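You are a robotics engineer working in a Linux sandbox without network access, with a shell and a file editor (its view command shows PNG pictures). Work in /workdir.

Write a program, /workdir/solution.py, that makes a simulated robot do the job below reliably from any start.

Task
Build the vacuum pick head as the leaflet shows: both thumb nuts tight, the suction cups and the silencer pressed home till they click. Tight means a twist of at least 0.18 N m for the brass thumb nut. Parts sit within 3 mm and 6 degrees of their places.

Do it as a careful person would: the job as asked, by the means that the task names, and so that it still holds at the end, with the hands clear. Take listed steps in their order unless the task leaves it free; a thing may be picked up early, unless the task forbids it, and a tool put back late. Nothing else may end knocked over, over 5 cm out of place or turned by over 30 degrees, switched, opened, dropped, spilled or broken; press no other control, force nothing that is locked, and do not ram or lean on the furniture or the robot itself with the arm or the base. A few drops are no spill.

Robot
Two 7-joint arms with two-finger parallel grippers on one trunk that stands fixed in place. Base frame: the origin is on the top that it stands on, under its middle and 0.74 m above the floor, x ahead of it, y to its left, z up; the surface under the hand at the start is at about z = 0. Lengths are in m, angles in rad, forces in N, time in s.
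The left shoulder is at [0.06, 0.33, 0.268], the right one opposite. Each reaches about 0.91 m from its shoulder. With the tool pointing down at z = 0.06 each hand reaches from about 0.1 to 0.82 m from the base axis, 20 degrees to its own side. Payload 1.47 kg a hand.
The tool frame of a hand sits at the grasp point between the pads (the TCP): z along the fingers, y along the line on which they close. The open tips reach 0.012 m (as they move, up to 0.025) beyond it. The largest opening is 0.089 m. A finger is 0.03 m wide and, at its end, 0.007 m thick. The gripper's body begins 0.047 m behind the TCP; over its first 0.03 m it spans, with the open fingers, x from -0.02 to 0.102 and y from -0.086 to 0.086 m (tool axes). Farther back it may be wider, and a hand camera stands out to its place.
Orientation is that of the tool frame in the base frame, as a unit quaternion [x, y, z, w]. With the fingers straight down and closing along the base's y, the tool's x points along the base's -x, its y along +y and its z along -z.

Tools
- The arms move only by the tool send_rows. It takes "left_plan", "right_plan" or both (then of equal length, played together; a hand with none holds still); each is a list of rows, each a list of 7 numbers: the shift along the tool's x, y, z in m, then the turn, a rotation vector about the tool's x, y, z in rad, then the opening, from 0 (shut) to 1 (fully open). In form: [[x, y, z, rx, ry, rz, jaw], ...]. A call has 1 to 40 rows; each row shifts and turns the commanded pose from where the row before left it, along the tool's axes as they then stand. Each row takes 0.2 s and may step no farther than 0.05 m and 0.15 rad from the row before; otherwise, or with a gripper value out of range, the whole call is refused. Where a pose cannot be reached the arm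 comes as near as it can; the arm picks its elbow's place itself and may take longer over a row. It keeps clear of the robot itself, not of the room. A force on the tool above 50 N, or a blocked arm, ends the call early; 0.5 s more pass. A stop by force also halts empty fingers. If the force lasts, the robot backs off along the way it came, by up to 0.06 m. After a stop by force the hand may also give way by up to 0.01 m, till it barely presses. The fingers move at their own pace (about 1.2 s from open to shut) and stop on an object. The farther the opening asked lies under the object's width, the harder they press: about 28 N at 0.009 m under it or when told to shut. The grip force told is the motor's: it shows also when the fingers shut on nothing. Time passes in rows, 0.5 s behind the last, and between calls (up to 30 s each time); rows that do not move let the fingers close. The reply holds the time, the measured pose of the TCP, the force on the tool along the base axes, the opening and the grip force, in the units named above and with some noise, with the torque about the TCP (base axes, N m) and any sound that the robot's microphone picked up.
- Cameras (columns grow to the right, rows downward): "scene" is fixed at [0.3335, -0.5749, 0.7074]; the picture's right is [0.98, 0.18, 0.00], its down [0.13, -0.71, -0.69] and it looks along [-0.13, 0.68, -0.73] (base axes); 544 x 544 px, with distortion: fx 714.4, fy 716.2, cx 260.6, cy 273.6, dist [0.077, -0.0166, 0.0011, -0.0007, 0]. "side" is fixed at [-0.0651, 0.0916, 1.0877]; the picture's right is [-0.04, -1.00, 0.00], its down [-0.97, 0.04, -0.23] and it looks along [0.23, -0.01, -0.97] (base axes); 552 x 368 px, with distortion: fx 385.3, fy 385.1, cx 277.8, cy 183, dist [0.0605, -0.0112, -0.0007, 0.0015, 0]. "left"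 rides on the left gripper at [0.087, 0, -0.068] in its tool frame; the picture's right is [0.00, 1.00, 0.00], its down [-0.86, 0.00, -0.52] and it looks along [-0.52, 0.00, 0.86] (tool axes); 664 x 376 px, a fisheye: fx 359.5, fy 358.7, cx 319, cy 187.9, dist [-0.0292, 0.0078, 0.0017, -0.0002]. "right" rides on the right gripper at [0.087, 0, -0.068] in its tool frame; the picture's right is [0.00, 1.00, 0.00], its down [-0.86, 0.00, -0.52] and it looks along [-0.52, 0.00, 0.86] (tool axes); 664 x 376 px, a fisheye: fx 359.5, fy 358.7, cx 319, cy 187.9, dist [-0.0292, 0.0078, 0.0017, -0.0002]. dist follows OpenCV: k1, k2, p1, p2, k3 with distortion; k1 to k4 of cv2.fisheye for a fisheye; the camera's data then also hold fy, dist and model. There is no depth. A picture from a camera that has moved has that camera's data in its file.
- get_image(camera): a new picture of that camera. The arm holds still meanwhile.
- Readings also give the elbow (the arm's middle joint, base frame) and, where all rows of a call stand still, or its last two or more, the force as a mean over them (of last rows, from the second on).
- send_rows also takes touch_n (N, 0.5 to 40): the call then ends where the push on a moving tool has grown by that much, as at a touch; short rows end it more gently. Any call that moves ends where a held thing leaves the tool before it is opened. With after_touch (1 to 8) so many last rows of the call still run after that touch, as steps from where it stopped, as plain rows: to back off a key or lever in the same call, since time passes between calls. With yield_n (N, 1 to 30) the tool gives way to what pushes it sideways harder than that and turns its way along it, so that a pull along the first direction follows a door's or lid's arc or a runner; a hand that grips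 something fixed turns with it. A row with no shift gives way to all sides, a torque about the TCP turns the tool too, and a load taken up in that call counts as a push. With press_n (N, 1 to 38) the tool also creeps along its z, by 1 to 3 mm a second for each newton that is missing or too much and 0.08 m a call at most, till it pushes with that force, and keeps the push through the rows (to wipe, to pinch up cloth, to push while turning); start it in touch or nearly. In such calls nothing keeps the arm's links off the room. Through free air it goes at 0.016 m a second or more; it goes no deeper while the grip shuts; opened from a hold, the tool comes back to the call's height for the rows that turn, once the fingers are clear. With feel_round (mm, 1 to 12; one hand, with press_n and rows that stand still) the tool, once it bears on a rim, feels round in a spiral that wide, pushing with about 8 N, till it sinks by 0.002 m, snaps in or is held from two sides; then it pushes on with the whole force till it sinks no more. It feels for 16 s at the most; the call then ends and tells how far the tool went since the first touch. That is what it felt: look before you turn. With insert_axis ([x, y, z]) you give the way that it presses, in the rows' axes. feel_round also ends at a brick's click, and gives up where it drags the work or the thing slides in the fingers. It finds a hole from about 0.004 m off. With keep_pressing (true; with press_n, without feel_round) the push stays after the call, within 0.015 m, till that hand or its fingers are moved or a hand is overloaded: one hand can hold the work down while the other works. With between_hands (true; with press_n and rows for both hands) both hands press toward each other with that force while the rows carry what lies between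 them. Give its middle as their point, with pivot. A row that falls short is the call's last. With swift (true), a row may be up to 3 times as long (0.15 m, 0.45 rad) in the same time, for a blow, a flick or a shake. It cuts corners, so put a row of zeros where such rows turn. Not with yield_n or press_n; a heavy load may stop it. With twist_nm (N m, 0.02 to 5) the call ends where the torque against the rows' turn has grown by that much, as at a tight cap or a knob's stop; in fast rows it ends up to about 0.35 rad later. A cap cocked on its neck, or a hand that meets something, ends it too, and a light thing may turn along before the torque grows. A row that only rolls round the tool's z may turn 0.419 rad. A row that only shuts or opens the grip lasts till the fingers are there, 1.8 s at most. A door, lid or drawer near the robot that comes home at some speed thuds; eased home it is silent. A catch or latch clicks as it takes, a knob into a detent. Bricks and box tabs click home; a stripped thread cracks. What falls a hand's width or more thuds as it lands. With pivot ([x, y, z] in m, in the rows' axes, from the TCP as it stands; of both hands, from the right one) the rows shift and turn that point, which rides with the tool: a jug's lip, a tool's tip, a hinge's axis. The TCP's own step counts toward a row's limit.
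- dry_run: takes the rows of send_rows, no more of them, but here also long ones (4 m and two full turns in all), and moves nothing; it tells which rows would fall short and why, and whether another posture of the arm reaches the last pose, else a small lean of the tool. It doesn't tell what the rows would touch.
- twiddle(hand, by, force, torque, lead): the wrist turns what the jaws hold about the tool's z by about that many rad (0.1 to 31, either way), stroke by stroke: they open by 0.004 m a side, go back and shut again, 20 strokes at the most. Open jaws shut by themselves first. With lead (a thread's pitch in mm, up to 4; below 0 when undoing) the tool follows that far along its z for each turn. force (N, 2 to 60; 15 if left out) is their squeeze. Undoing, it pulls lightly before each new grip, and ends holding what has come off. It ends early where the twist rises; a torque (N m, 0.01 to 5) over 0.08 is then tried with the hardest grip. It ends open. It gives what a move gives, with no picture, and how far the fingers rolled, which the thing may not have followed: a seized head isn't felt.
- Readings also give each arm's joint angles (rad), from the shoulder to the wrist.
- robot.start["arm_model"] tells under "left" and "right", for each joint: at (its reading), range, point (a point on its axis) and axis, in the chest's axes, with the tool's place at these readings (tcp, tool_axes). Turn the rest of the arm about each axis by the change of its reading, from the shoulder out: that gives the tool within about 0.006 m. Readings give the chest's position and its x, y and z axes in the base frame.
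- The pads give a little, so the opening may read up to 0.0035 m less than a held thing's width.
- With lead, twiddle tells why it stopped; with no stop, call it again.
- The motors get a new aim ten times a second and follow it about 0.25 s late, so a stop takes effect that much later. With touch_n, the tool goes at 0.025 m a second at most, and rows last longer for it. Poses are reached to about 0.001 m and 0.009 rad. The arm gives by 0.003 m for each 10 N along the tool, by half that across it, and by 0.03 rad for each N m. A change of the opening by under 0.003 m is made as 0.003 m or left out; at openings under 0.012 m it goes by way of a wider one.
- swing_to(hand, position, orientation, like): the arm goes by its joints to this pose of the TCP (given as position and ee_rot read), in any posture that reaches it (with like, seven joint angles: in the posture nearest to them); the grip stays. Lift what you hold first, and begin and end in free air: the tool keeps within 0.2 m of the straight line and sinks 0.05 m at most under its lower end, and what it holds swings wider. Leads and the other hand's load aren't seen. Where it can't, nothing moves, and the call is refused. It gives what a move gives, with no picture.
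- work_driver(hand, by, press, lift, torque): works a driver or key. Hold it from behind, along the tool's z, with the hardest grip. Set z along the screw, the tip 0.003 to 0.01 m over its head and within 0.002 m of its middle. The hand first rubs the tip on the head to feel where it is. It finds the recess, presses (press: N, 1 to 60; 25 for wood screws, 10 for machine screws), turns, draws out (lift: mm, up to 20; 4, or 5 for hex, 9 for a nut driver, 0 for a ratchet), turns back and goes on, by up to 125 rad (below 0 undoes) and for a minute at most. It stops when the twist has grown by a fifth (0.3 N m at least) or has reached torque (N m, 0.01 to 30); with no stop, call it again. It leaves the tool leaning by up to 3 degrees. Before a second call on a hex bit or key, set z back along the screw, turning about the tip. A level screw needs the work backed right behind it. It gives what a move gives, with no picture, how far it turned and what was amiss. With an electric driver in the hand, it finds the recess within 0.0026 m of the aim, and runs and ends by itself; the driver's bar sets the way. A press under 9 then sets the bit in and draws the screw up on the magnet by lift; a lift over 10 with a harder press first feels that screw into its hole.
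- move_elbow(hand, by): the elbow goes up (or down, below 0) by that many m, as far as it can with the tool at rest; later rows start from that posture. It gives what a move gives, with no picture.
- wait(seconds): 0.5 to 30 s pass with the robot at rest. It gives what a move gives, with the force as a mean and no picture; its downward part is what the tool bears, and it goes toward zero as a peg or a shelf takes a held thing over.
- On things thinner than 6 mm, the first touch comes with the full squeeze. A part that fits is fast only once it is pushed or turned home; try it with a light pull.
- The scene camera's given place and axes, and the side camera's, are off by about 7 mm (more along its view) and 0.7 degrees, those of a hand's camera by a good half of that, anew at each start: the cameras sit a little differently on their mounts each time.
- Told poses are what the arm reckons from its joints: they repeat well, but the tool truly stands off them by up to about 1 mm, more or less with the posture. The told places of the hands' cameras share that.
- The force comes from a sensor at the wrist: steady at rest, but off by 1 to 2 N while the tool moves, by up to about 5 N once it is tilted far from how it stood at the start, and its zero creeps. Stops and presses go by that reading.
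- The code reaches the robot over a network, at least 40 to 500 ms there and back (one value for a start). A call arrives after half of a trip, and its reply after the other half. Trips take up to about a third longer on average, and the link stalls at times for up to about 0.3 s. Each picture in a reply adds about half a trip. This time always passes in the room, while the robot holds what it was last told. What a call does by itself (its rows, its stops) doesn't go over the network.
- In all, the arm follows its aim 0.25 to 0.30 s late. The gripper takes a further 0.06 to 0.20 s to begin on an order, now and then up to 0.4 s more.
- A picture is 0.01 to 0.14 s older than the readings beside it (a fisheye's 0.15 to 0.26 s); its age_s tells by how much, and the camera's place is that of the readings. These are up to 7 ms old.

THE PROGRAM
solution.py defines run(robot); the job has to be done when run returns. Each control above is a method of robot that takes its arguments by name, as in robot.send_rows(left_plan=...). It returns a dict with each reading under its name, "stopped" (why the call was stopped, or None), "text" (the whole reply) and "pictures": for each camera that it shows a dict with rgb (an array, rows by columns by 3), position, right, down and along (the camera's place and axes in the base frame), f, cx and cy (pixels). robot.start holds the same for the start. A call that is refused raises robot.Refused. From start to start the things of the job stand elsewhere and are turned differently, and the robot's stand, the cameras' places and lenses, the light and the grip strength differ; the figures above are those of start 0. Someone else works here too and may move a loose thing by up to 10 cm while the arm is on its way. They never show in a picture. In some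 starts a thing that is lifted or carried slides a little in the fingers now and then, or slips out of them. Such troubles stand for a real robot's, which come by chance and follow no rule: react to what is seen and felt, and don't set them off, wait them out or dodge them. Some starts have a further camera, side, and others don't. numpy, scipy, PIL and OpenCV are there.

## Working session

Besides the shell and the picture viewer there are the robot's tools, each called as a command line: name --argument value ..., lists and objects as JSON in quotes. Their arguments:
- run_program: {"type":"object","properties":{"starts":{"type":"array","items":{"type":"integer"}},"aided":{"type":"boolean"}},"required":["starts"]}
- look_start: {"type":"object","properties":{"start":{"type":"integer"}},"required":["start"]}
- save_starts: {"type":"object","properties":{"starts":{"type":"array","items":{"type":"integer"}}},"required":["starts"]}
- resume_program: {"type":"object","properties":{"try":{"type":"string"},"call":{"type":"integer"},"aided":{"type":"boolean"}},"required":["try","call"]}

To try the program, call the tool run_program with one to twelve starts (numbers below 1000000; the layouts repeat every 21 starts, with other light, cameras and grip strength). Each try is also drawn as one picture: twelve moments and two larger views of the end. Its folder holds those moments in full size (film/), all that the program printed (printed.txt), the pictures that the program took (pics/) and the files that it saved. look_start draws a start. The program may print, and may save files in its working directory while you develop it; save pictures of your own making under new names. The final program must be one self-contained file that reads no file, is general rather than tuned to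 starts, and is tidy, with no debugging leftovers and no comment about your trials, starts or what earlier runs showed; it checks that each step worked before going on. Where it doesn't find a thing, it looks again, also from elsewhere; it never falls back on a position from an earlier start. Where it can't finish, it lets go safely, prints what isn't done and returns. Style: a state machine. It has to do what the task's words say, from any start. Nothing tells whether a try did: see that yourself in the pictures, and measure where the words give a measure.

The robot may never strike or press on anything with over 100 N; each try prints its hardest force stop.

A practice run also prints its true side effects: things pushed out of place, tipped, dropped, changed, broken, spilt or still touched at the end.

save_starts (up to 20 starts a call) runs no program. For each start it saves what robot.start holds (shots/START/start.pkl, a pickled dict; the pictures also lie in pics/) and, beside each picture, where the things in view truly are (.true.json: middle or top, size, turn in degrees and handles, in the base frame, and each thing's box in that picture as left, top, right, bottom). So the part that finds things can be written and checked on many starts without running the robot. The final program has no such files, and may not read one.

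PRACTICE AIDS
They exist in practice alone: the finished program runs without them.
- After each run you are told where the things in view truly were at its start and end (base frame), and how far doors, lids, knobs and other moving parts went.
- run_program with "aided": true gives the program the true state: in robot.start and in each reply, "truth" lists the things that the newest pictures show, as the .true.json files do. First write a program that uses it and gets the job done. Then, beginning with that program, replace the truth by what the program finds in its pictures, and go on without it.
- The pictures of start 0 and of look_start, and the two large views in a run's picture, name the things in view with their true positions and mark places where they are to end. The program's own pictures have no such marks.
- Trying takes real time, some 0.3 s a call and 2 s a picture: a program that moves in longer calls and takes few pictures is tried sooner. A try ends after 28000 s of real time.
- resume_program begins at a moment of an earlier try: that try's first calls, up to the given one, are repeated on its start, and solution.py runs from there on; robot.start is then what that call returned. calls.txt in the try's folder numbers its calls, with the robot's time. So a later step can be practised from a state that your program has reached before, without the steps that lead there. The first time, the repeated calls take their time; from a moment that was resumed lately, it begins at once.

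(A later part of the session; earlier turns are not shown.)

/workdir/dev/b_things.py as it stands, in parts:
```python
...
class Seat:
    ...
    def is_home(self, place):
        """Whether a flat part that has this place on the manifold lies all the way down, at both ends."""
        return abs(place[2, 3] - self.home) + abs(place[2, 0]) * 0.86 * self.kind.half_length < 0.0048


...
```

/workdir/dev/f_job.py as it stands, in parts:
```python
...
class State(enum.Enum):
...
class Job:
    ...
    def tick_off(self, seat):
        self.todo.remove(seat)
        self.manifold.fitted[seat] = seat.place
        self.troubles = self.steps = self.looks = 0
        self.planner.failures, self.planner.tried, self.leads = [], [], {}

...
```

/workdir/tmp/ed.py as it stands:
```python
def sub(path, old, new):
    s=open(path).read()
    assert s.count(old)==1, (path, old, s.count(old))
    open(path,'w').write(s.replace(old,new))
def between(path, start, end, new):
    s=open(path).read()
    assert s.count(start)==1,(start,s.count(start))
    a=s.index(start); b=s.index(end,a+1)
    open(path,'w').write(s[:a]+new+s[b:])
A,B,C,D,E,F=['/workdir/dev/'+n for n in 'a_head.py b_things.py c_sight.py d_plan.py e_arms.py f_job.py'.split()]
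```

```bash
cd /workdir; ls; wc -l solution.py dev/*.py; cat build.sh; grep -n "tick_off" dev/*.py
```

```text
build.sh
dev
dev_bak_0400
dev_bak_0500
dev_bak_0620
dev_bak_1300
dev_bak_1500
dev_bak_1540
dev_bak_1725
pics
runs
shots
solution.py
start0
tmp
  2421 solution.py
   231 dev/a_head.py
   305 dev/b_things.py
   636 dev/c_sight.py
   607 dev/d_plan.py
    34 dev/e1.py
    12 dev/e2.py
    38 dev/e3.py
    39 dev/e4.py
   122 dev/e5.py
   162 dev/e_arms.py
   480 dev/f_job.py
    30 dev/x_drop.py
    13 dev/x_lift.py
    32 dev/x_post.py
    35 dev/x_survey.py
    69 dev/xlib.py
    69 dev/z_log.py
  5335 total
#!/bin/sh
# build.sh [final]
cd /workdir
if [ "$1" = final ]; then cat dev/[a-f]_*.py > solution.py; else cat dev/[a-f]_*.py dev/z_log.py > solution.py; fi
python -m pyflakes solution.py 2>/dev/null; python -c "import ast;ast.parse(open('solution.py').read())"; wc -l solution.py
dev/f_job.py:86:            self.tick_off(seat)
dev/f_job.py:142:    def tick_off(self, seat):
dev/f_job.py:395:            self.tick_off(seat)
dev/f_job.py:419:                self.tick_off(seat)
```

```bash
cd /workdir; cat dev/f_job.py
```

```text
# ----------------------------------------------------------------- the job

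SURVEY_STOPS = [(64, 0.014), (11, 0.03), (-42, 0.06), (-95, WIDEST)]  # headings, and openings for calibrating
LEAD, TIGHT = 0.00125, 0.3  # of the studs' thread, and the twist given to the nuts
PUSH = {CUP: 24, SILENCER: 26}
WEIGHT = {MANIFOLD: 6.6, PLATE: 2.4}
RUBS = rad([90, 0, 45, 135, 90])  # the ways in which a flat part that hangs is rubbed, from the manifold's length
MOST_TROUBLES, MOST_STEPS, SPARE_LOOKS = 14, 400, 4  # for each seat; the looks are for parts that can wait


class State(enum.Enum):
    SURVEY = enum.auto()     # look over the whole table and calibrate the hand cameras
    CHOOSE = enum.auto()     # decide on the next errand
    SEARCH = enum.auto()     # look elsewhere for a part that is missing
    INSPECT = enum.auto()    # look from a new side at things for which no errand is found
    APPROACH = enum.auto()   # hover over the errand's part and look at it
    DRAG = enum.auto()       # draw a part that cannot be gripped out of its tight place
    GRASP = enum.auto()      # grip the part, check its width and lift it
    TURN_OVER = enum.auto()  # hand a fallen part to the other hand, which takes it the right way up
    CARRY = enum.auto()      # bring the part over its target and look at both
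    SET_DOWN = enum.auto()   # leave the part on a free spot of the table
    LAY_IN = enum.auto()     # lower a flat part into its pocket or over the studs
    INSERT = enum.auto()     # set a round part onto its stud or barb, or into its port
    PRESS = enum.auto()      # push a cup or the silencer till it clicks
    SCREW = enum.auto()      # turn a thumb nut till the wrist feels that it is tight
    RELEASE = enum.auto()    # let go, back off and see whether the part stays
    RECOVER = enum.auto()    # after a trouble, back off and look again
    FINISH = enum.auto()     # let go of anything held and park the arm
    END = enum.auto()


class Job:
    """The state machine. One arm works at a time; the other one is parked."""

    def __init__(self, robot):
        self.arms = {hand: Arm(robot, hand) for hand in HANDS}
        self.arm = self.arms["right"]
        self.world = self.planner = self.errand = self.view = None
        self.todo = list(SEATS)
        self.holding = self.retaken = False
        self.way_out = []  # poses that lead the hand from its work back into free air
        self.leads = {}    # for each missing kind, the places that have yet to be looked at
        self.troubles = self.steps = self.looks = self.hovers = self.tries = 0

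    def run(self):
        state = State.SURVEY
        while state is not State.END:
            self.steps += 1
            if self.troubles > MOST_TROUBLES or self.steps > MOST_STEPS:
                state = State.FINISH
            try:
                state = getattr(self, state.name.lower())()
            except Exception as trouble:
                print(f"{state.name}: {trouble}")
                self.troubles += 1
                state = State.END if state is State.FINISH else State.RECOVER
        print("Not done: " + ", ".join(seat.name for seat in self.todo) if self.todo else "The pick head is built.")

    # What the states share.

    @property
    def manifold(self):
        return next(iter(self.world.of_kind(MANIFOLD)), None)

    def snapshot(self, arm):
        """A picture with the pose, the opening and the parts of the robot that go with it."""
        picture, other = arm.picture(), self.arms[OTHER[arm.hand]]
        own = arm_at(arm.hand, arm.joints)[1][BEAD_LINK < 3]
        return picture, arm.tool, arm.opening, np.vstack([FIXED_BEADS, arm_beads(other.hand, other.joints), own])

    def look(self):
        arm, errand = self.arm, self.errand
        self.view = View(*self.snapshot(arm), arm.mount, arm.tint)
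        if self.holding:
            errand.thing.frame = arm.tool @ errand.hold
            found = fit_held(self.view, errand.thing)
            errand.thing.fresh = found.quality > 0.5
            if errand.thing.fresh and distance(found.frame, errand.thing.frame) > 0.0018 * errand.thing.kind.round:
                errand.thing.frame, errand.hold = found.frame, inverse(arm.tool) @ found.frame
        seat = next(iter(self.todo), None)
        self.world.look(self.view, [errand.thing] if self.holding else [], seat)
        fitted = self.manifold.fitted if self.manifold else {}
        if seat in fitted and not seat.kind.round and seat.is_home(fitted[seat]):
            self.tick_off(seat)

    def travel(self, hand, tool, goal=None):
        """Bring a hand to a pose; if it doesn't get there, the goal that this was for takes the blame."""
        if hand != self.arm.hand:
            self.travel(self.arm.hand, parked(self.arm.hand))
            self.arm = self.planner.arm = self.arms[hand]
        load = place_beads(self.errand.hold, self.errand.thing.beads()) if self.holding else NO_LOAD
        try:
            self.arm.travel(self.planner.space(hand, self.world.things), tool, load)
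        except Trouble as trouble:
            self.check_grip()
            self.blame(tool if goal is None else goal, trouble)
        self.check_grip()

    def descend(self, way, goal):
        """Go down to a goal by some poses, if the arm can; the same poses will lead it out again."""
        if not self.arm.reaches([*way, goal]):
            self.blame(goal, "the arm cannot go all the way down")
        self.way_out = way[::-1]
        self.arm.move(*way)

    def back_off(self):
        way, self.way_out = [tool for tool in self.way_out if tool[2, 3] > self.arm.aim[2, 3] + 0.001], []
        if way:
            self.arm.move(*way)

    def blame(self, tool, why):
        """Give up on a tool pose, so that the planner prefers others."""
        self.planner.failures.append((self.arm.hand, tool))
        raise Trouble(why)

    def check_grip(self):
        if self.holding and not self.arm.grips(self.errand.width):
            raise Trouble(f"the {self.errand.thing.kind.name} is not in the fingers")

    def short_of(self, height):
        """How far the held part's underside is above a height."""
        return self.arm.tool[2, 3] - self.errand.place[2, 3] + self.errand.seat.home - height

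    def come_to_entry(self, goal):
        """Bring the held part just above its seat, unless it has been taken up there."""
        seat, place = self.errand.seat, self.errand.place
        if not self.retaken:
            entry = withdrawn(place, seat.entry - seat.home + 0.007 + 0.005 * (not seat.kind.round), 0)
            self.descend([withdrawn(place), withdrawn(place, RISE, 0), entry], goal)
        self.way_out = [withdrawn(place, RISE, 0), withdrawn(place)]
        self.check_grip()

    def check_entry(self):
        seat = self.errand.seat
        self.check_grip()
        if self.short_of(max(seat.entry - 0.003, seat.sunk + 0.003)) > 0:
            self.tries += 1
            self.blame(self.errand.place, f"the {seat.kind.name} does not find its way in")

    def tick_off(self, seat):
        self.todo.remove(seat)
        self.manifold.fitted[seat] = seat.place
        self.troubles = self.steps = self.looks = 0
        self.planner.failures, self.planner.tried, self.leads = [], [], {}

    def lacking(self):
        """The kinds of which fewer are known than the job still needs, the most urgent first."""
        fitted = self.manifold.fitted if self.manifold else {}
        needed = [MANIFOLD] + [seat.kind for seat in self.todo if seat not in fitted]
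        return [kind for kind in dict.fromkeys(needed) if len(self.world.of_kind(kind)) < needed.count(kind)]

    # The states. Each returns the next one.

    def survey(self):
        for arm in self.arms.values():
            arm.move(shifted(arm.aim, max(HIGH - arm.aim[2, 3], 0.001) * UP))
            arm.call("move_elbow", hand=arm.hand, by=0.3)
        self.arm, other = sorted(self.arms.values(), key=lambda arm: SIDE[arm.hand] * arm.tool[1, 3])
        views, unseen = [], [Thing(UNSEEN, np.eye(4))]
        for arm, idle, stops in ((other, self.arm, SURVEY_STOPS), (self.arm, other, SURVEY_STOPS[::-1])):
            idle.travel(Space(idle.hand, unseen, arm.joints), parked(idle.hand))
            shots = []
            for heading, opening in stops:
                tool = around_base(arm.hand, 0.33, rad(heading + 7 * self.troubles), HIGH, rad(12))
                arm.travel(Space(arm.hand, unseen, idle.joints), tool)
                arm.grip(opening)
                shots.append(self.snapshot(arm))
            arm.tint = table_colour([shot[0] for shot in shots])
            seen = [View(*shot, MOUNT, arm.tint) for shot in shots]
            arm.mount = calibrate(seen)
            for view in seen:
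                view.aim(arm.mount)
            views += seen
        self.world = World(views)
        if not self.world.of_kind(EASEL) and self.troubles < 2:
            raise Trouble("the leaflet, which the arms must keep clear of, does not show")
        self.planner = Planner(self.world, self.arm)
        return State.CHOOSE

    def choose(self):
        if not self.todo:
            return State.FINISH
        self.leads = {kind: self.leads.get(kind) for kind in self.lacking()}
        seat, manifold = self.todo[0], self.manifold
        if not manifold or not (seat in manifold.fitted or self.world.of_kind(seat.kind)):
            kind = seat.kind if manifold else MANIFOLD
            if self.leads[kind] != []:
                return State.SEARCH
            print(f"No {kind.name} is to be found.")
            return State.FINISH
        if self.looks < SPARE_LOOKS and any(leads != [] for leads in self.leads.values()):
            self.looks += 1
            return State.SEARCH
        self.planner.daring = min(0.0005 * (self.troubles + self.hovers // 2), 0.004)
        errand = self.planner.next_errand(manifold, self.todo)
        if not errand:
            return State.INSPECT
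        self.errand = errand
        hover = withdrawn(self.errand.pick)
        if not (self.view and self.errand.hand == self.arm.hand and alike(hover, self.view.tool)):
            return State.APPROACH
        if not self.errand.thing.fresh:
            if self.errand.thing in self.world.loose() and self.troubles % 2:
                self.world.lose(self.errand.thing)
            self.blame(self.errand.pick, f"the {self.errand.thing.kind.name} does not show clearly")
        self.hovers = 0
        return State.DRAG if self.errand.hold is None else State.GRASP

    def search(self):
        kind = next(kind for kind, leads in self.leads.items() if leads != [])
        leads = self.leads[kind] = self.leads[kind] or self.planner.leads(kind)
        while leads:
            point, far = leads[0]
            vantage = self.planner.vantage(point, far)
            leads[:] = [(other, span) for other, span in leads if span != far or np.linalg.norm(other - point) > 0.05]
            if vantage:
                self.travel(*vantage)
                self.arm.grip(WIDEST)
                self.look()
                points = np.array([point] + [other for other, _ in leads])
                shown = self.view.shows(points, Solids.of(self.world.of_kind(*FLAT_KINDS)))[1:]
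                leads[:] = [(other, span) for (other, span), seen in zip(leads, shown)
                            if not seen or np.linalg.norm(other - self.view.eye) > span + 0.16]
                break
        return State.CHOOSE

    def inspect(self):
        seat = self.todo[0]
        things = self.world.of_kind(seat.kind) + [self.manifold] + self.planner.neighbours(self.manifold)
        del self.planner.failures[:len(self.planner.failures) // 3]
        thing = things[self.troubles % len(things)]
        vantage = self.planner.vantage(thing.middle, 0.14)
        if vantage:
            self.planner.failures.append(vantage)
            self.travel(*vantage)
            self.arm.grip(WIDEST)
            self.look()
            if thing in self.world.loose() and not thing.fresh:
                self.world.lose(thing)
        raise Trouble(f"no way is found to bring a {seat.kind.name} to its seat")

    def approach(self):
        self.hovers += 1
        if self.hovers % 8 == 0:
            self.blame(self.errand.pick, "no grasp stands up to a closer look")
        self.travel(self.errand.hand, withdrawn(self.errand.pick), self.errand.pick)
        self.arm.grip(self.errand.opening)
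        self.look()
        return State.CHOOSE

    def drag(self):
        arm, errand = self.arm, self.errand
        way = errand.target[:3, 3] - errand.thing.frame[:3, 3]
        lowest = errand.pick[2, 3] - lowest_corner(errand.pick, 0.0) + 0.001
        self.planner.failures.append((arm.hand, errand.pick))
        arm.grip(0)
        self.descend([withdrawn(errand.pick), withdrawn(errand.pick, 0.015, 0)], errand.pick)
        for _ in range(5):
            arm.lower(lowest, 6)
            arm.feel(shifted(arm.aim, way / 5), 15)
        errand.thing.frame = errand.target
        self.way_out = [withdrawn(arm.aim, RISE, 0), withdrawn(errand.pick)]
        self.back_off()
        arm.grip(errand.opening)
        self.look()
        return State.CHOOSE

    def grasp(self):
        arm, errand = self.arm, self.errand
        pick, kind = errand.pick, errand.thing.kind
        arm.grip(errand.opening)
        self.descend([withdrawn(pick), withdrawn(pick, 0), withdrawn(pick, 0, BACK / 2)], pick)
        if arm.feel(pick, 4) and distance(arm.tool, pick) > 0.002:
            self.blame(pick, f"the fingers met something above the {kind.name}")
        arm.grip(0)
        if not arm.grips(errand.width):
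            self.blame(pick, f"the fingers shut on {arm.opening:.4f} m instead of the {kind.name}")
        errand.hold = shifted(errand.hold, carry(inverse(arm.tool), pick[:3, 3]) * [1, 0, 1])
        self.holding, self.retaken = True, errand.thing not in self.world.things
        self.tries, arm.clicked = 0, False
        if self.retaken:
            height = self.manifold.fitted.pop(errand.seat)[2, 3]
            errand.target = shifted(arm.aim @ errand.hold, (errand.seat.home - height) * UP)
            return State.INSERT if kind.round else State.LAY_IN
        self.world.things.remove(errand.thing)
        clear = shifted(pick, escape(errand.thing))
        self.way_out = [withdrawn(pick, SKIM, 0), withdrawn(clear, SKIM, 0)] if distance(pick, clear) else []
        self.way_out += [withdrawn(clear, RISE if pick[2, 3] > 0.05 else LIFT, 0), withdrawn(clear)]
        self.back_off()
        self.check_grip()
        return State.TURN_OVER if fallen(errand.thing) else State.CARRY

    def turn_over(self):
        giver, errand, thing = self.arm, self.errand, self.errand.thing
        idle = taker = self.arms[OTHER[giver.hand]]
        give, take = self.planner.meeting(errand)
        self.travel(giver.hand, give)
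        try:
            things = self.world.things + [replace(thing, frame=give @ errand.hold)]
            taker.travel(self.planner.space(taker.hand, things, give), withdrawn(take, 0, APART))
            taker.grip(thing.kind.width + PLAY + 0.008)
            taker.move(withdrawn(take, 0))
            if not taker.feel(take, 4) and distance(taker.tool, take) < 0.003:
                taker.grip(0)
            if not taker.grips(thing.kind.width):
                self.blame(give, f"the other hand does not get hold of the {thing.kind.name}")
            idle, self.arm, self.planner.arm = giver, taker, taker
            thing.frame, hold = flat(*take[:2, 3]), inverse(take) @ give @ errand.hold
            self.errand = replace(errand, hand=taker.hand, hold=hold, opening=thing.kind.width + PLAY, target=None)
        finally:
            idle.grip(idle.opening + 0.02)
            idle.move(withdrawn(idle.aim, 0, APART))
            idle.travel(self.planner.space(idle.hand, self.world.things, self.arm.aim), parked(idle.hand))
        self.errand = self.planner.renewed(self.errand, self.manifold)
        return State.CARRY

    def carry(self):
        self.tries, self.retaken = self.tries + 1, False
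        if self.tries > 4 and self.errand.seat:
            self.errand = self.planner.renewed(replace(self.errand, seat=None, target=None), self.manifold)
        planned = self.errand.place
        self.travel(self.errand.hand, self.planner.lookout(self.errand), planned)
        self.look()
        self.errand = errand = self.planner.renewed(self.errand, self.manifold)
        if not alike(errand.place, planned):
            return State.CARRY
        if not errand.seat:
            return State.SET_DOWN
        if not self.manifold.fresh:
            self.blame(planned, "the manifold does not show clearly")
        if errand.thing.kind.round:
            return State.INSERT
        if not errand.thing.fresh:
            self.tries += 2
            raise Trouble(f"the {errand.thing.kind.name} does not show in the fingers as it should")
        return State.LAY_IN

    def set_down(self):
        arm, place = self.arm, self.errand.place
        self.descend([withdrawn(place), withdrawn(place, LIFT, 0)], place)
        self.check_grip()
        if arm.feel(shifted(place, -0.003 * UP), 3, 0.003) and arm.tool[2, 3] > place[2, 3] + 0.002:
            arm.bear(3 + WEIGHT.get(self.errand.thing.kind, 0), leash=arm.tool[2, 3] - place[2, 3])
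        if arm.tool[2, 3] > place[2, 3] + 0.008:
            self.errand.target = None
            self.blame(place, f"the {self.errand.thing.kind.name} met something above the table")
        return State.RELEASE

    def lay_in(self):
        arm, seat, place = self.arm, self.errand.seat, self.errand.place
        sunk = shifted(place, 0 if self.retaken else (seat.sunk - seat.home) * UP)
        sunk = above(sunk, seat.kind.width, MANIFOLD.top + 0.0005)
        self.come_to_entry(sunk)
        for turn in RUBS:
            if not arm.lower(sunk[2, 3], 7):
                break
            self.check_grip()
            if self.short_of(seat.entry - 0.007) < 0:
                arm.circle_in()
            else:
                arm.rub(self.manifold.frame[:3, :3] @ about(2, turn)[:3, 0] * 0.003)
        else:
            self.check_entry()
        return State.RELEASE

    def insert(self):
        arm, seat, place = self.arm, self.errand.seat, self.errand.place
        sunk = shifted(place, (seat.sunk - seat.home) * UP)
        self.come_to_entry(sunk)
        if self.short_of(seat.sunk) > 0:
            arm.feel(shifted(sunk, -0.002 * UP), 3, 0.002)
        if self.short_of(seat.sunk) > 0.002:
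            arm.bear(8)
            if self.short_of(seat.sunk) > 0.003:
                arm.feel_round(PUSH.get(seat.kind, 8))
            arm.bear(0)
        self.check_entry()
        if self.short_of(seat.sunk) > 0.003:
            return State.RELEASE
        return State.SCREW if seat.kind is NUT else State.PRESS

    def press(self):
        arm, seat = self.arm, self.errand.seat
        for more in (0, 9):
            if not arm.clicked:
                arm.bear(PUSH[seat.kind] + more)
        arm.bear(0)
        if self.retaken and not arm.clicked:
            if not arm.bear(-4, leash=0.003):
                self.blame(self.errand.place, f"the {seat.kind.name} does not click and comes off")
            arm.bear(0)
        if arm.clicked or self.retaken:
            self.tick_off(seat)
        return State.RELEASE

    def screw(self):
        arm, errand, seat = self.arm, self.errand, self.errand.seat
        first, last = self.planner.stroke(arm, errand.opening)
        if last - first < 0.4:
            self.planner.failures.append((arm.hand, errand.place))
            return State.RELEASE
        free_turn = 2 * np.pi * self.short_of(seat.home) / LEAD
        lowest, turned = errand.place[2, 3], 0.0
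        self.holding, self.way_out = False, [withdrawn(errand.place)]
        self.manifold.fitted[seat] = lifted(seat.sunk, seat.x)
        while turned < free_turn + 20:
            start, angle = arm.wrist, last - arm.wrist
            lead = np.clip(2 * np.pi * (arm.aim[2, 3] - lowest) / max(angle, 0.1), 0, LEAD)
            pace = 0.4 if turned + angle < free_turn - 3 else 0.2
            stopped = angle > 0.1 and arm.roll(angle, pace, lead, twist_nm=0.12)
            turned += max(arm.wrist - start, 0.3)
            for _ in range(10 * stopped):
                if arm.torque[2] > TIGHT or arm.wrist > last + 0.1:
                    break
                arm.roll(0.05, 0.025)
            if stopped and arm.torque[2] > 0.8 * TIGHT:
                self.tick_off(seat)
                return State.RELEASE
            arm.grip(NUT.width + 0.009)
            arm.roll(first - arm.wrist, 0.41)
            arm.grip(0)
            if not arm.grips(NUT.width):
                break
        raise Trouble("the thumb nut does not draw tight")

    def release(self):
        arm, errand = self.arm, self.errand
        thing, seat = errand.thing, errand.seat
        self.holding, self.way_out = False, [withdrawn(arm.aim, 0), withdrawn(arm.aim)]
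        if not seat:
            thing.frame = errand.target
            if aslant(thing) and not fallen(thing):
                thing.frame = stance(thing)
            self.world.things.append(thing)
            self.planner.tried.append(thing.middle)
        elif seat in self.todo:
            self.manifold.fitted[seat] = lifted(max(self.short_of(0), seat.home + 0.004), seat.x)
        arm.grip(errand.opening)
        self.back_off()
        self.look()
        if seat in self.todo:
            raise Trouble(f"the {seat.kind.name} is not home")
        return State.CHOOSE

    def recover(self):
        arm = self.arm
        arm.call("wait", seconds=0.5)
        if not self.planner:
            return State.SURVEY
        if self.holding and not arm.grips(self.errand.width):
            self.holding = False
            self.errand.thing.frame = arm.tool @ self.errand.hold
            self.world.lose(self.errand.thing)
        if not self.holding and arm.width == 0:
            arm.grip(max(self.errand.opening, arm.opening + 0.007))
        self.back_off()
        if self.holding:
            self.errand = self.planner.renewed(self.errand, self.manifold)
            return State.CARRY
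        self.look()
        return State.CHOOSE

    def finish(self):
        arm = self.arm
        if self.holding:
            start = arm.aim
            arm.feel(shifted(start, -min(start[2, 3], 0.15) * UP), 3)
            self.holding, self.way_out = False, [withdrawn(arm.aim, 0), withdrawn(arm.aim)]
        if arm.width == 0:
            arm.grip(arm.opening + 0.01)
        self.back_off()
        if self.planner:
            self.travel(arm.hand, parked(arm.hand))
        return State.END


def run(robot):
    Job(robot).run()
```

```bash
cd /workdir/tmp && python - <<'EOF'
from ed import *
sub(F, """    def tick_off(self, seat):
        self.todo.remove(seat)""", """    def tick_off(self, seat, evidence):
        print(f"{seat.name}: {evidence}")
        self.todo.remove(seat)""")
sub(F, """seat.is_home(fitted[seat]):
            self.tick_off(seat)""", """seat.is_home(fitted[seat]):
            self.tick_off(seat, "seen in its place")""")
sub(F, """        if arm.clicked or self.retaken:
            self.tick_off(seat)""", """        if arm.clicked or self.retaken:
            self.tick_off(seat, "clicked home" if arm.clicked else "holds against a pull")""")
sub(F, """                self.tick_off(seat)
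                return State.RELEASE""", """                self.tick_off(seat, f"tight at {arm.torque[2]:.2f} N m")
                return State.RELEASE""")
EOF
cd /workdir; grep -n "tick_off" dev/*.py; grep -n "SEATS" -A14 dev/b_things.py | sed -n 1,60p; cat dev/z_log.py | head -70
```

```text
dev/f_job.py:86:            self.tick_off(seat, "seen in its place")
dev/f_job.py:142:    def tick_off(self, seat, evidence):
dev/f_job.py:396:            self.tick_off(seat, "clicked home" if arm.clicked else "holds against a pull")
dev/f_job.py:420:                self.tick_off(seat, f"tight at {arm.torque[2]:.2f} N m")
172:SEATS = ([Seat("filter in its pocket", FILTER, MIDDLE, .024, .0205, .0145),
173-          Seat("gasket over the studs", GASKET, MIDDLE, .048, .032, .024),
174-          Seat("cup plate over the studs", PLATE, MIDDLE, .048, .032, .028)]
175-         + [Seat(f"thumb nut {n + 1} tight", NUT, x, .048, .0434, .036) for n, x in enumerate(STUDS)]
176-         + [Seat(f"suction cup {n + 1} clicked home", CUP, MIDDLE + x, .048, .0402, .0402)
177-            for n, x in enumerate(BARBS)]
178-         + [Seat("silencer clicked home", SILENCER, PORT, .024, .017, .016)])
179-
180-
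181-@dataclass(eq=False)
182-class Thing:
183-    kind: Kind
184-    frame: np.ndarray
185-    seen_from: float = 1.0                       # distance of the best look at it
186-    fresh: bool = False                          # whether the newest picture placed it


# ---- development logging (not part of the final program)
import pickle, time, traceback, base64
RESUME=''
def run(robot):
    log=[]; last={}; tr=open('trace.txt','w',buffering=1); cpu=[time.process_time()]
    def say(*a): print(f"{last.get('clock',0):7.1f}",*a,file=tr)
    def f3(v): return '['+' '.join(f'{x:.4f}' for x in v)+']'
    class R:
        Refused=robot.Refused; start=robot.start
        def __getattr__(s,n):
            def f(**k):
                r=getattr(robot,n)(**k)
                if 'left_position' in r: last.update({a:v for a,v in r.items() if a not in('pictures','truth','text')})
                h=k.get('hand') or k.get('camera') or ('left' if 'left_plan' in k else 'right')
                if n=='get_image':
                    p=dict(r['pictures'][h]); p['png']=cv2.imencode('.png',p.pop('rgb'))[1]
                    log.append(dict(cam=h,pic=p,read=dict(last),truth=r.get('truth'),before=snap())); say('  picture',len(log)-1)
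                elif n=='dry_run':
                    if 'every row is in reach' not in r['text']: say('  dry_run',r['text'][:300].replace('\n',' '))
                elif n!='wait':
                    o={a:b for a,b in k.items() if a in('touch_n','press_n','feel_round','twist_nm')}
                    ex={a:b for a,b in r.items() if not a.startswith(('left','right','chest','stop')) and a not in('text','truth','pictures','clock','head pan, tilt')}
                    say('  ',n,h[0],len(k.get(h+'_plan',[])),o or '',f3(r[h+'_position']),r[h+'_force'],r[h+'_wrist_torque'],r[h+'_opening'],np.round(r[h+'_joint angles'],1).tolist(),(r['stopped'] or '')[:110],ex or '')
                    if n=='swing_to' and np.abs(np.array(r[h+'_joint angles'])-k['like']).max()>.2: say('  POSTURE OFF',np.round(k['like'],1))
                return r
            return f
    job=Job(R())
    def pack(t): return dict(kind=t.kind.name,frame=t.frame.copy(),seen_from=t.seen_from,fresh=t.fresh,fitted={SEATS.index(s):z.copy() for s,z in t.fitted.items()})
    def snap():
        w=job.world; e=job.errand
        if not w: return None
        return dict(things=[pack(t) for t in w.things],missing=[pack(t) for t in w.missing],edges=w.edges,held=pack(e.thing) if job.holding else None,hold=e.hold.copy() if job.holding else None,todo=len(job.todo),mounts={h:a.mount for h,a in job.arms.items()},tints={h:a.tint for h,a in job.arms.items()})
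    look=job.look
    def look2():
        look(); log[-1]['after']=snap()
    job.look=look2
    for st in State:
        if st is State.END: continue
        def wrap_state(fn,name):
            def g():
                say(name); t=time.process_time()
                if name=='RELEASE' and job.errand.seat: say('  off',job.errand.seat.name,np.round(1e3*(inverse(job.errand.place)@job.arm.tool)[:3,3],1).tolist())
                try: nxt=fn()
                except Exception as x:
                    say('TROUBLE',name,x); print(f"[{last.get('clock',0):.0f} p{len(log)-1}]",end=' ')
                    if not isinstance(x,(Trouble,robot.Refused)):
                        traceback.print_exc(file=tr); fr=traceback.extract_tb(x.__traceback__)[-1]; print('BUG',fr.name,fr.lineno,end=' '); job.troubles+=5
                    raise
                finally: cpu.append(time.process_time()-t)
                e=job.errand
                if name=='CHOOSE' and nxt in(State.APPROACH,State.GRASP,State.DRAG): say('  errand',e.hand,e.thing.kind.name,'att',attitude(e.thing),'->',e.seat.name if e.seat else 'aside' if e.hold is not None else 'DRAG',f'cost {e.cost:.1f} open {e.opening:.3f} lean {np.degrees(np.arcsin(e.pick[2,0])):.0f}',f3(e.pick[:3,3]),f3(e.target[:3,3]),f'cpu {cpu[-1]:.1f}')
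                return nxt
            return g
        setattr(job,st.name.lower(),wrap_state(getattr(job,st.name.lower()),st.name))
    if RESUME:
        sn=pickle.loads(base64.b64decode(RESUME));K={k.name:k for k in (*FLAT_KINDS,*PARTS)}
        def unpack(t): return Thing(K[t['kind']],t['frame'].copy(),t['seen_from'],t['fresh'],{SEATS[i]:lifted(z,SEATS[i].x) if np.ndim(z)==0 else z for i,z in t['fitted'].items()})
        def survey():
            w=job.world=World.__new__(World);w.things=[unpack(t) for t in sn['things']];w.missing=[unpack(t) for t in sn['missing']];w.edges=sn['edges'];w.lost_at={}
            job.todo=SEATS[len(SEATS)-sn['todo']:len(SEATS)-sn['todo']+sn['n']];job.arm=job.arms[sn['hand']];job.planner=Planner(w,job.arm)
            for h,a in job.arms.items(): a.mount,a.tint=sn['mounts'][h],sn['tints'][h]
            job.arm.send([np.zeros(6)]);job.arm.swing(job.arm.joints,job.arm.tool);job.look();exec(sn['code'],globals(),dict(job=job,say=say));return State.CHOOSE
        job.survey=survey
    try: job.run()
    except Exception: traceback.print_exc(limit=-4,file=tr); print(traceback.format_exc(limit=-3))
    print(f"clock {last.get('clock')} pictures {len(log)} cpu {sum(cpu[1:]):.0f}")
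    pickle.dump(log,open('log.pkl','wb'))
```

```bash
cd /workdir; export OMP_NUM_THREADS=1; ./build.sh && time P=0.3 python tmp/smoke.py 6 2>&1 | tail -40
```

```text
2491 solution.py
Traceback (most recent call last):
  File "/workdir/tmp/smoke.py", line 62, in g
    try: return fn()
                ~~^^
  File "<string>", line 2384, in release
  File "/workdir/tmp/smoke.py", line 55, in look
    if j.todo and not j.todo[0].kind.round and j.manifold and j.todo[0] in j.manifold.fitted and R.r.random()>R.p: j.tick_off(j.todo[0])
                                                                                                                   ~~~~~~~~~~^^^^^^^^^^^
TypeError: Job.tick_off() missing 1 required positional argument: 'evidence'
real	0m6.652s
user	0m5.882s
sys	0m0.595s
```

```bash
cd /workdir/tmp && python - <<'EOF'
from ed import *
sub(F, 'print(f"{seat.name}: {evidence}")', 'print(f"Done: {seat.name} ({evidence})")')
sub(F, '"seen in its place"', '"seen"')
sub(F, '"clicked home" if arm.clicked else "holds against a pull"', '"heard" if arm.clicked else "tried with a pull"')
sub(F, 'f"tight at {arm.torque[2]:.2f} N m"', 'f"{arm.torque[2]:.2f} N m"')
EOF
sed -i 's/j.tick_off(j.todo\[0\])/j.tick_off(j.todo[0],"mock")/' smoke.py
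cd /workdir; export OMP_NUM_THREADS=1; ./build.sh && time P=0.3 python tmp/smoke.py 6 2>&1 | tail -20; python -m pyflakes dev/../solution.py
```

```text
2491 solution.py
CARRY: the manifold does not show clearly
CARRY: the thumb nut is not in the fingers
CARRY: the thumb nut is not in the fingers
CHOOSE: the thumb nut does not show clearly
Done: thumb nut 2 tight (0.35 N m)
RELEASE: the suction cup is not home
Done: suction cup 1 clicked home (heard)
INSERT: the suction cup does not find its way in
Done: suction cup 2 clicked home (heard)
CARRY: the suction cup is not in the fingers
CHOOSE: the suction cup does not show clearly
CHOOSE: the suction cup does not show clearly
INSERT: the suction cup does not find its way in
Done: suction cup 3 clicked home (heard)
Done: suction cup 4 clicked home (heard)
Done: suction cup 5 clicked home (heard)
CARRY: the silencer is not in the fingers
Done: silencer clicked home (heard)
The pick head is built.
6 calls 527
real	0m54.419s
user	0m53.099s
sys	0m0.625s
python3.13: No module named pyflakes
```

```bash
cd /workdir; ./build.sh final; grep -n -i -E "truth|open\(|pickle|import " solution.py | head -20; awk 'length>120' solution.py | wc -l; cp -r dev dev_bak_1735; cp solution.py tmp/solution_final_1735.py
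```

```text
2422 solution.py
7:import copy
8:import enum
9:import functools
10:import heapq
11:import itertools
12:from dataclasses import dataclass, field, replace
14:import cv2
15:import numpy as np
16:from scipy import ndimage
17:from scipy.spatial import ConvexHull, cKDTree
18:from scipy.spatial.transform import Rotation
0
```

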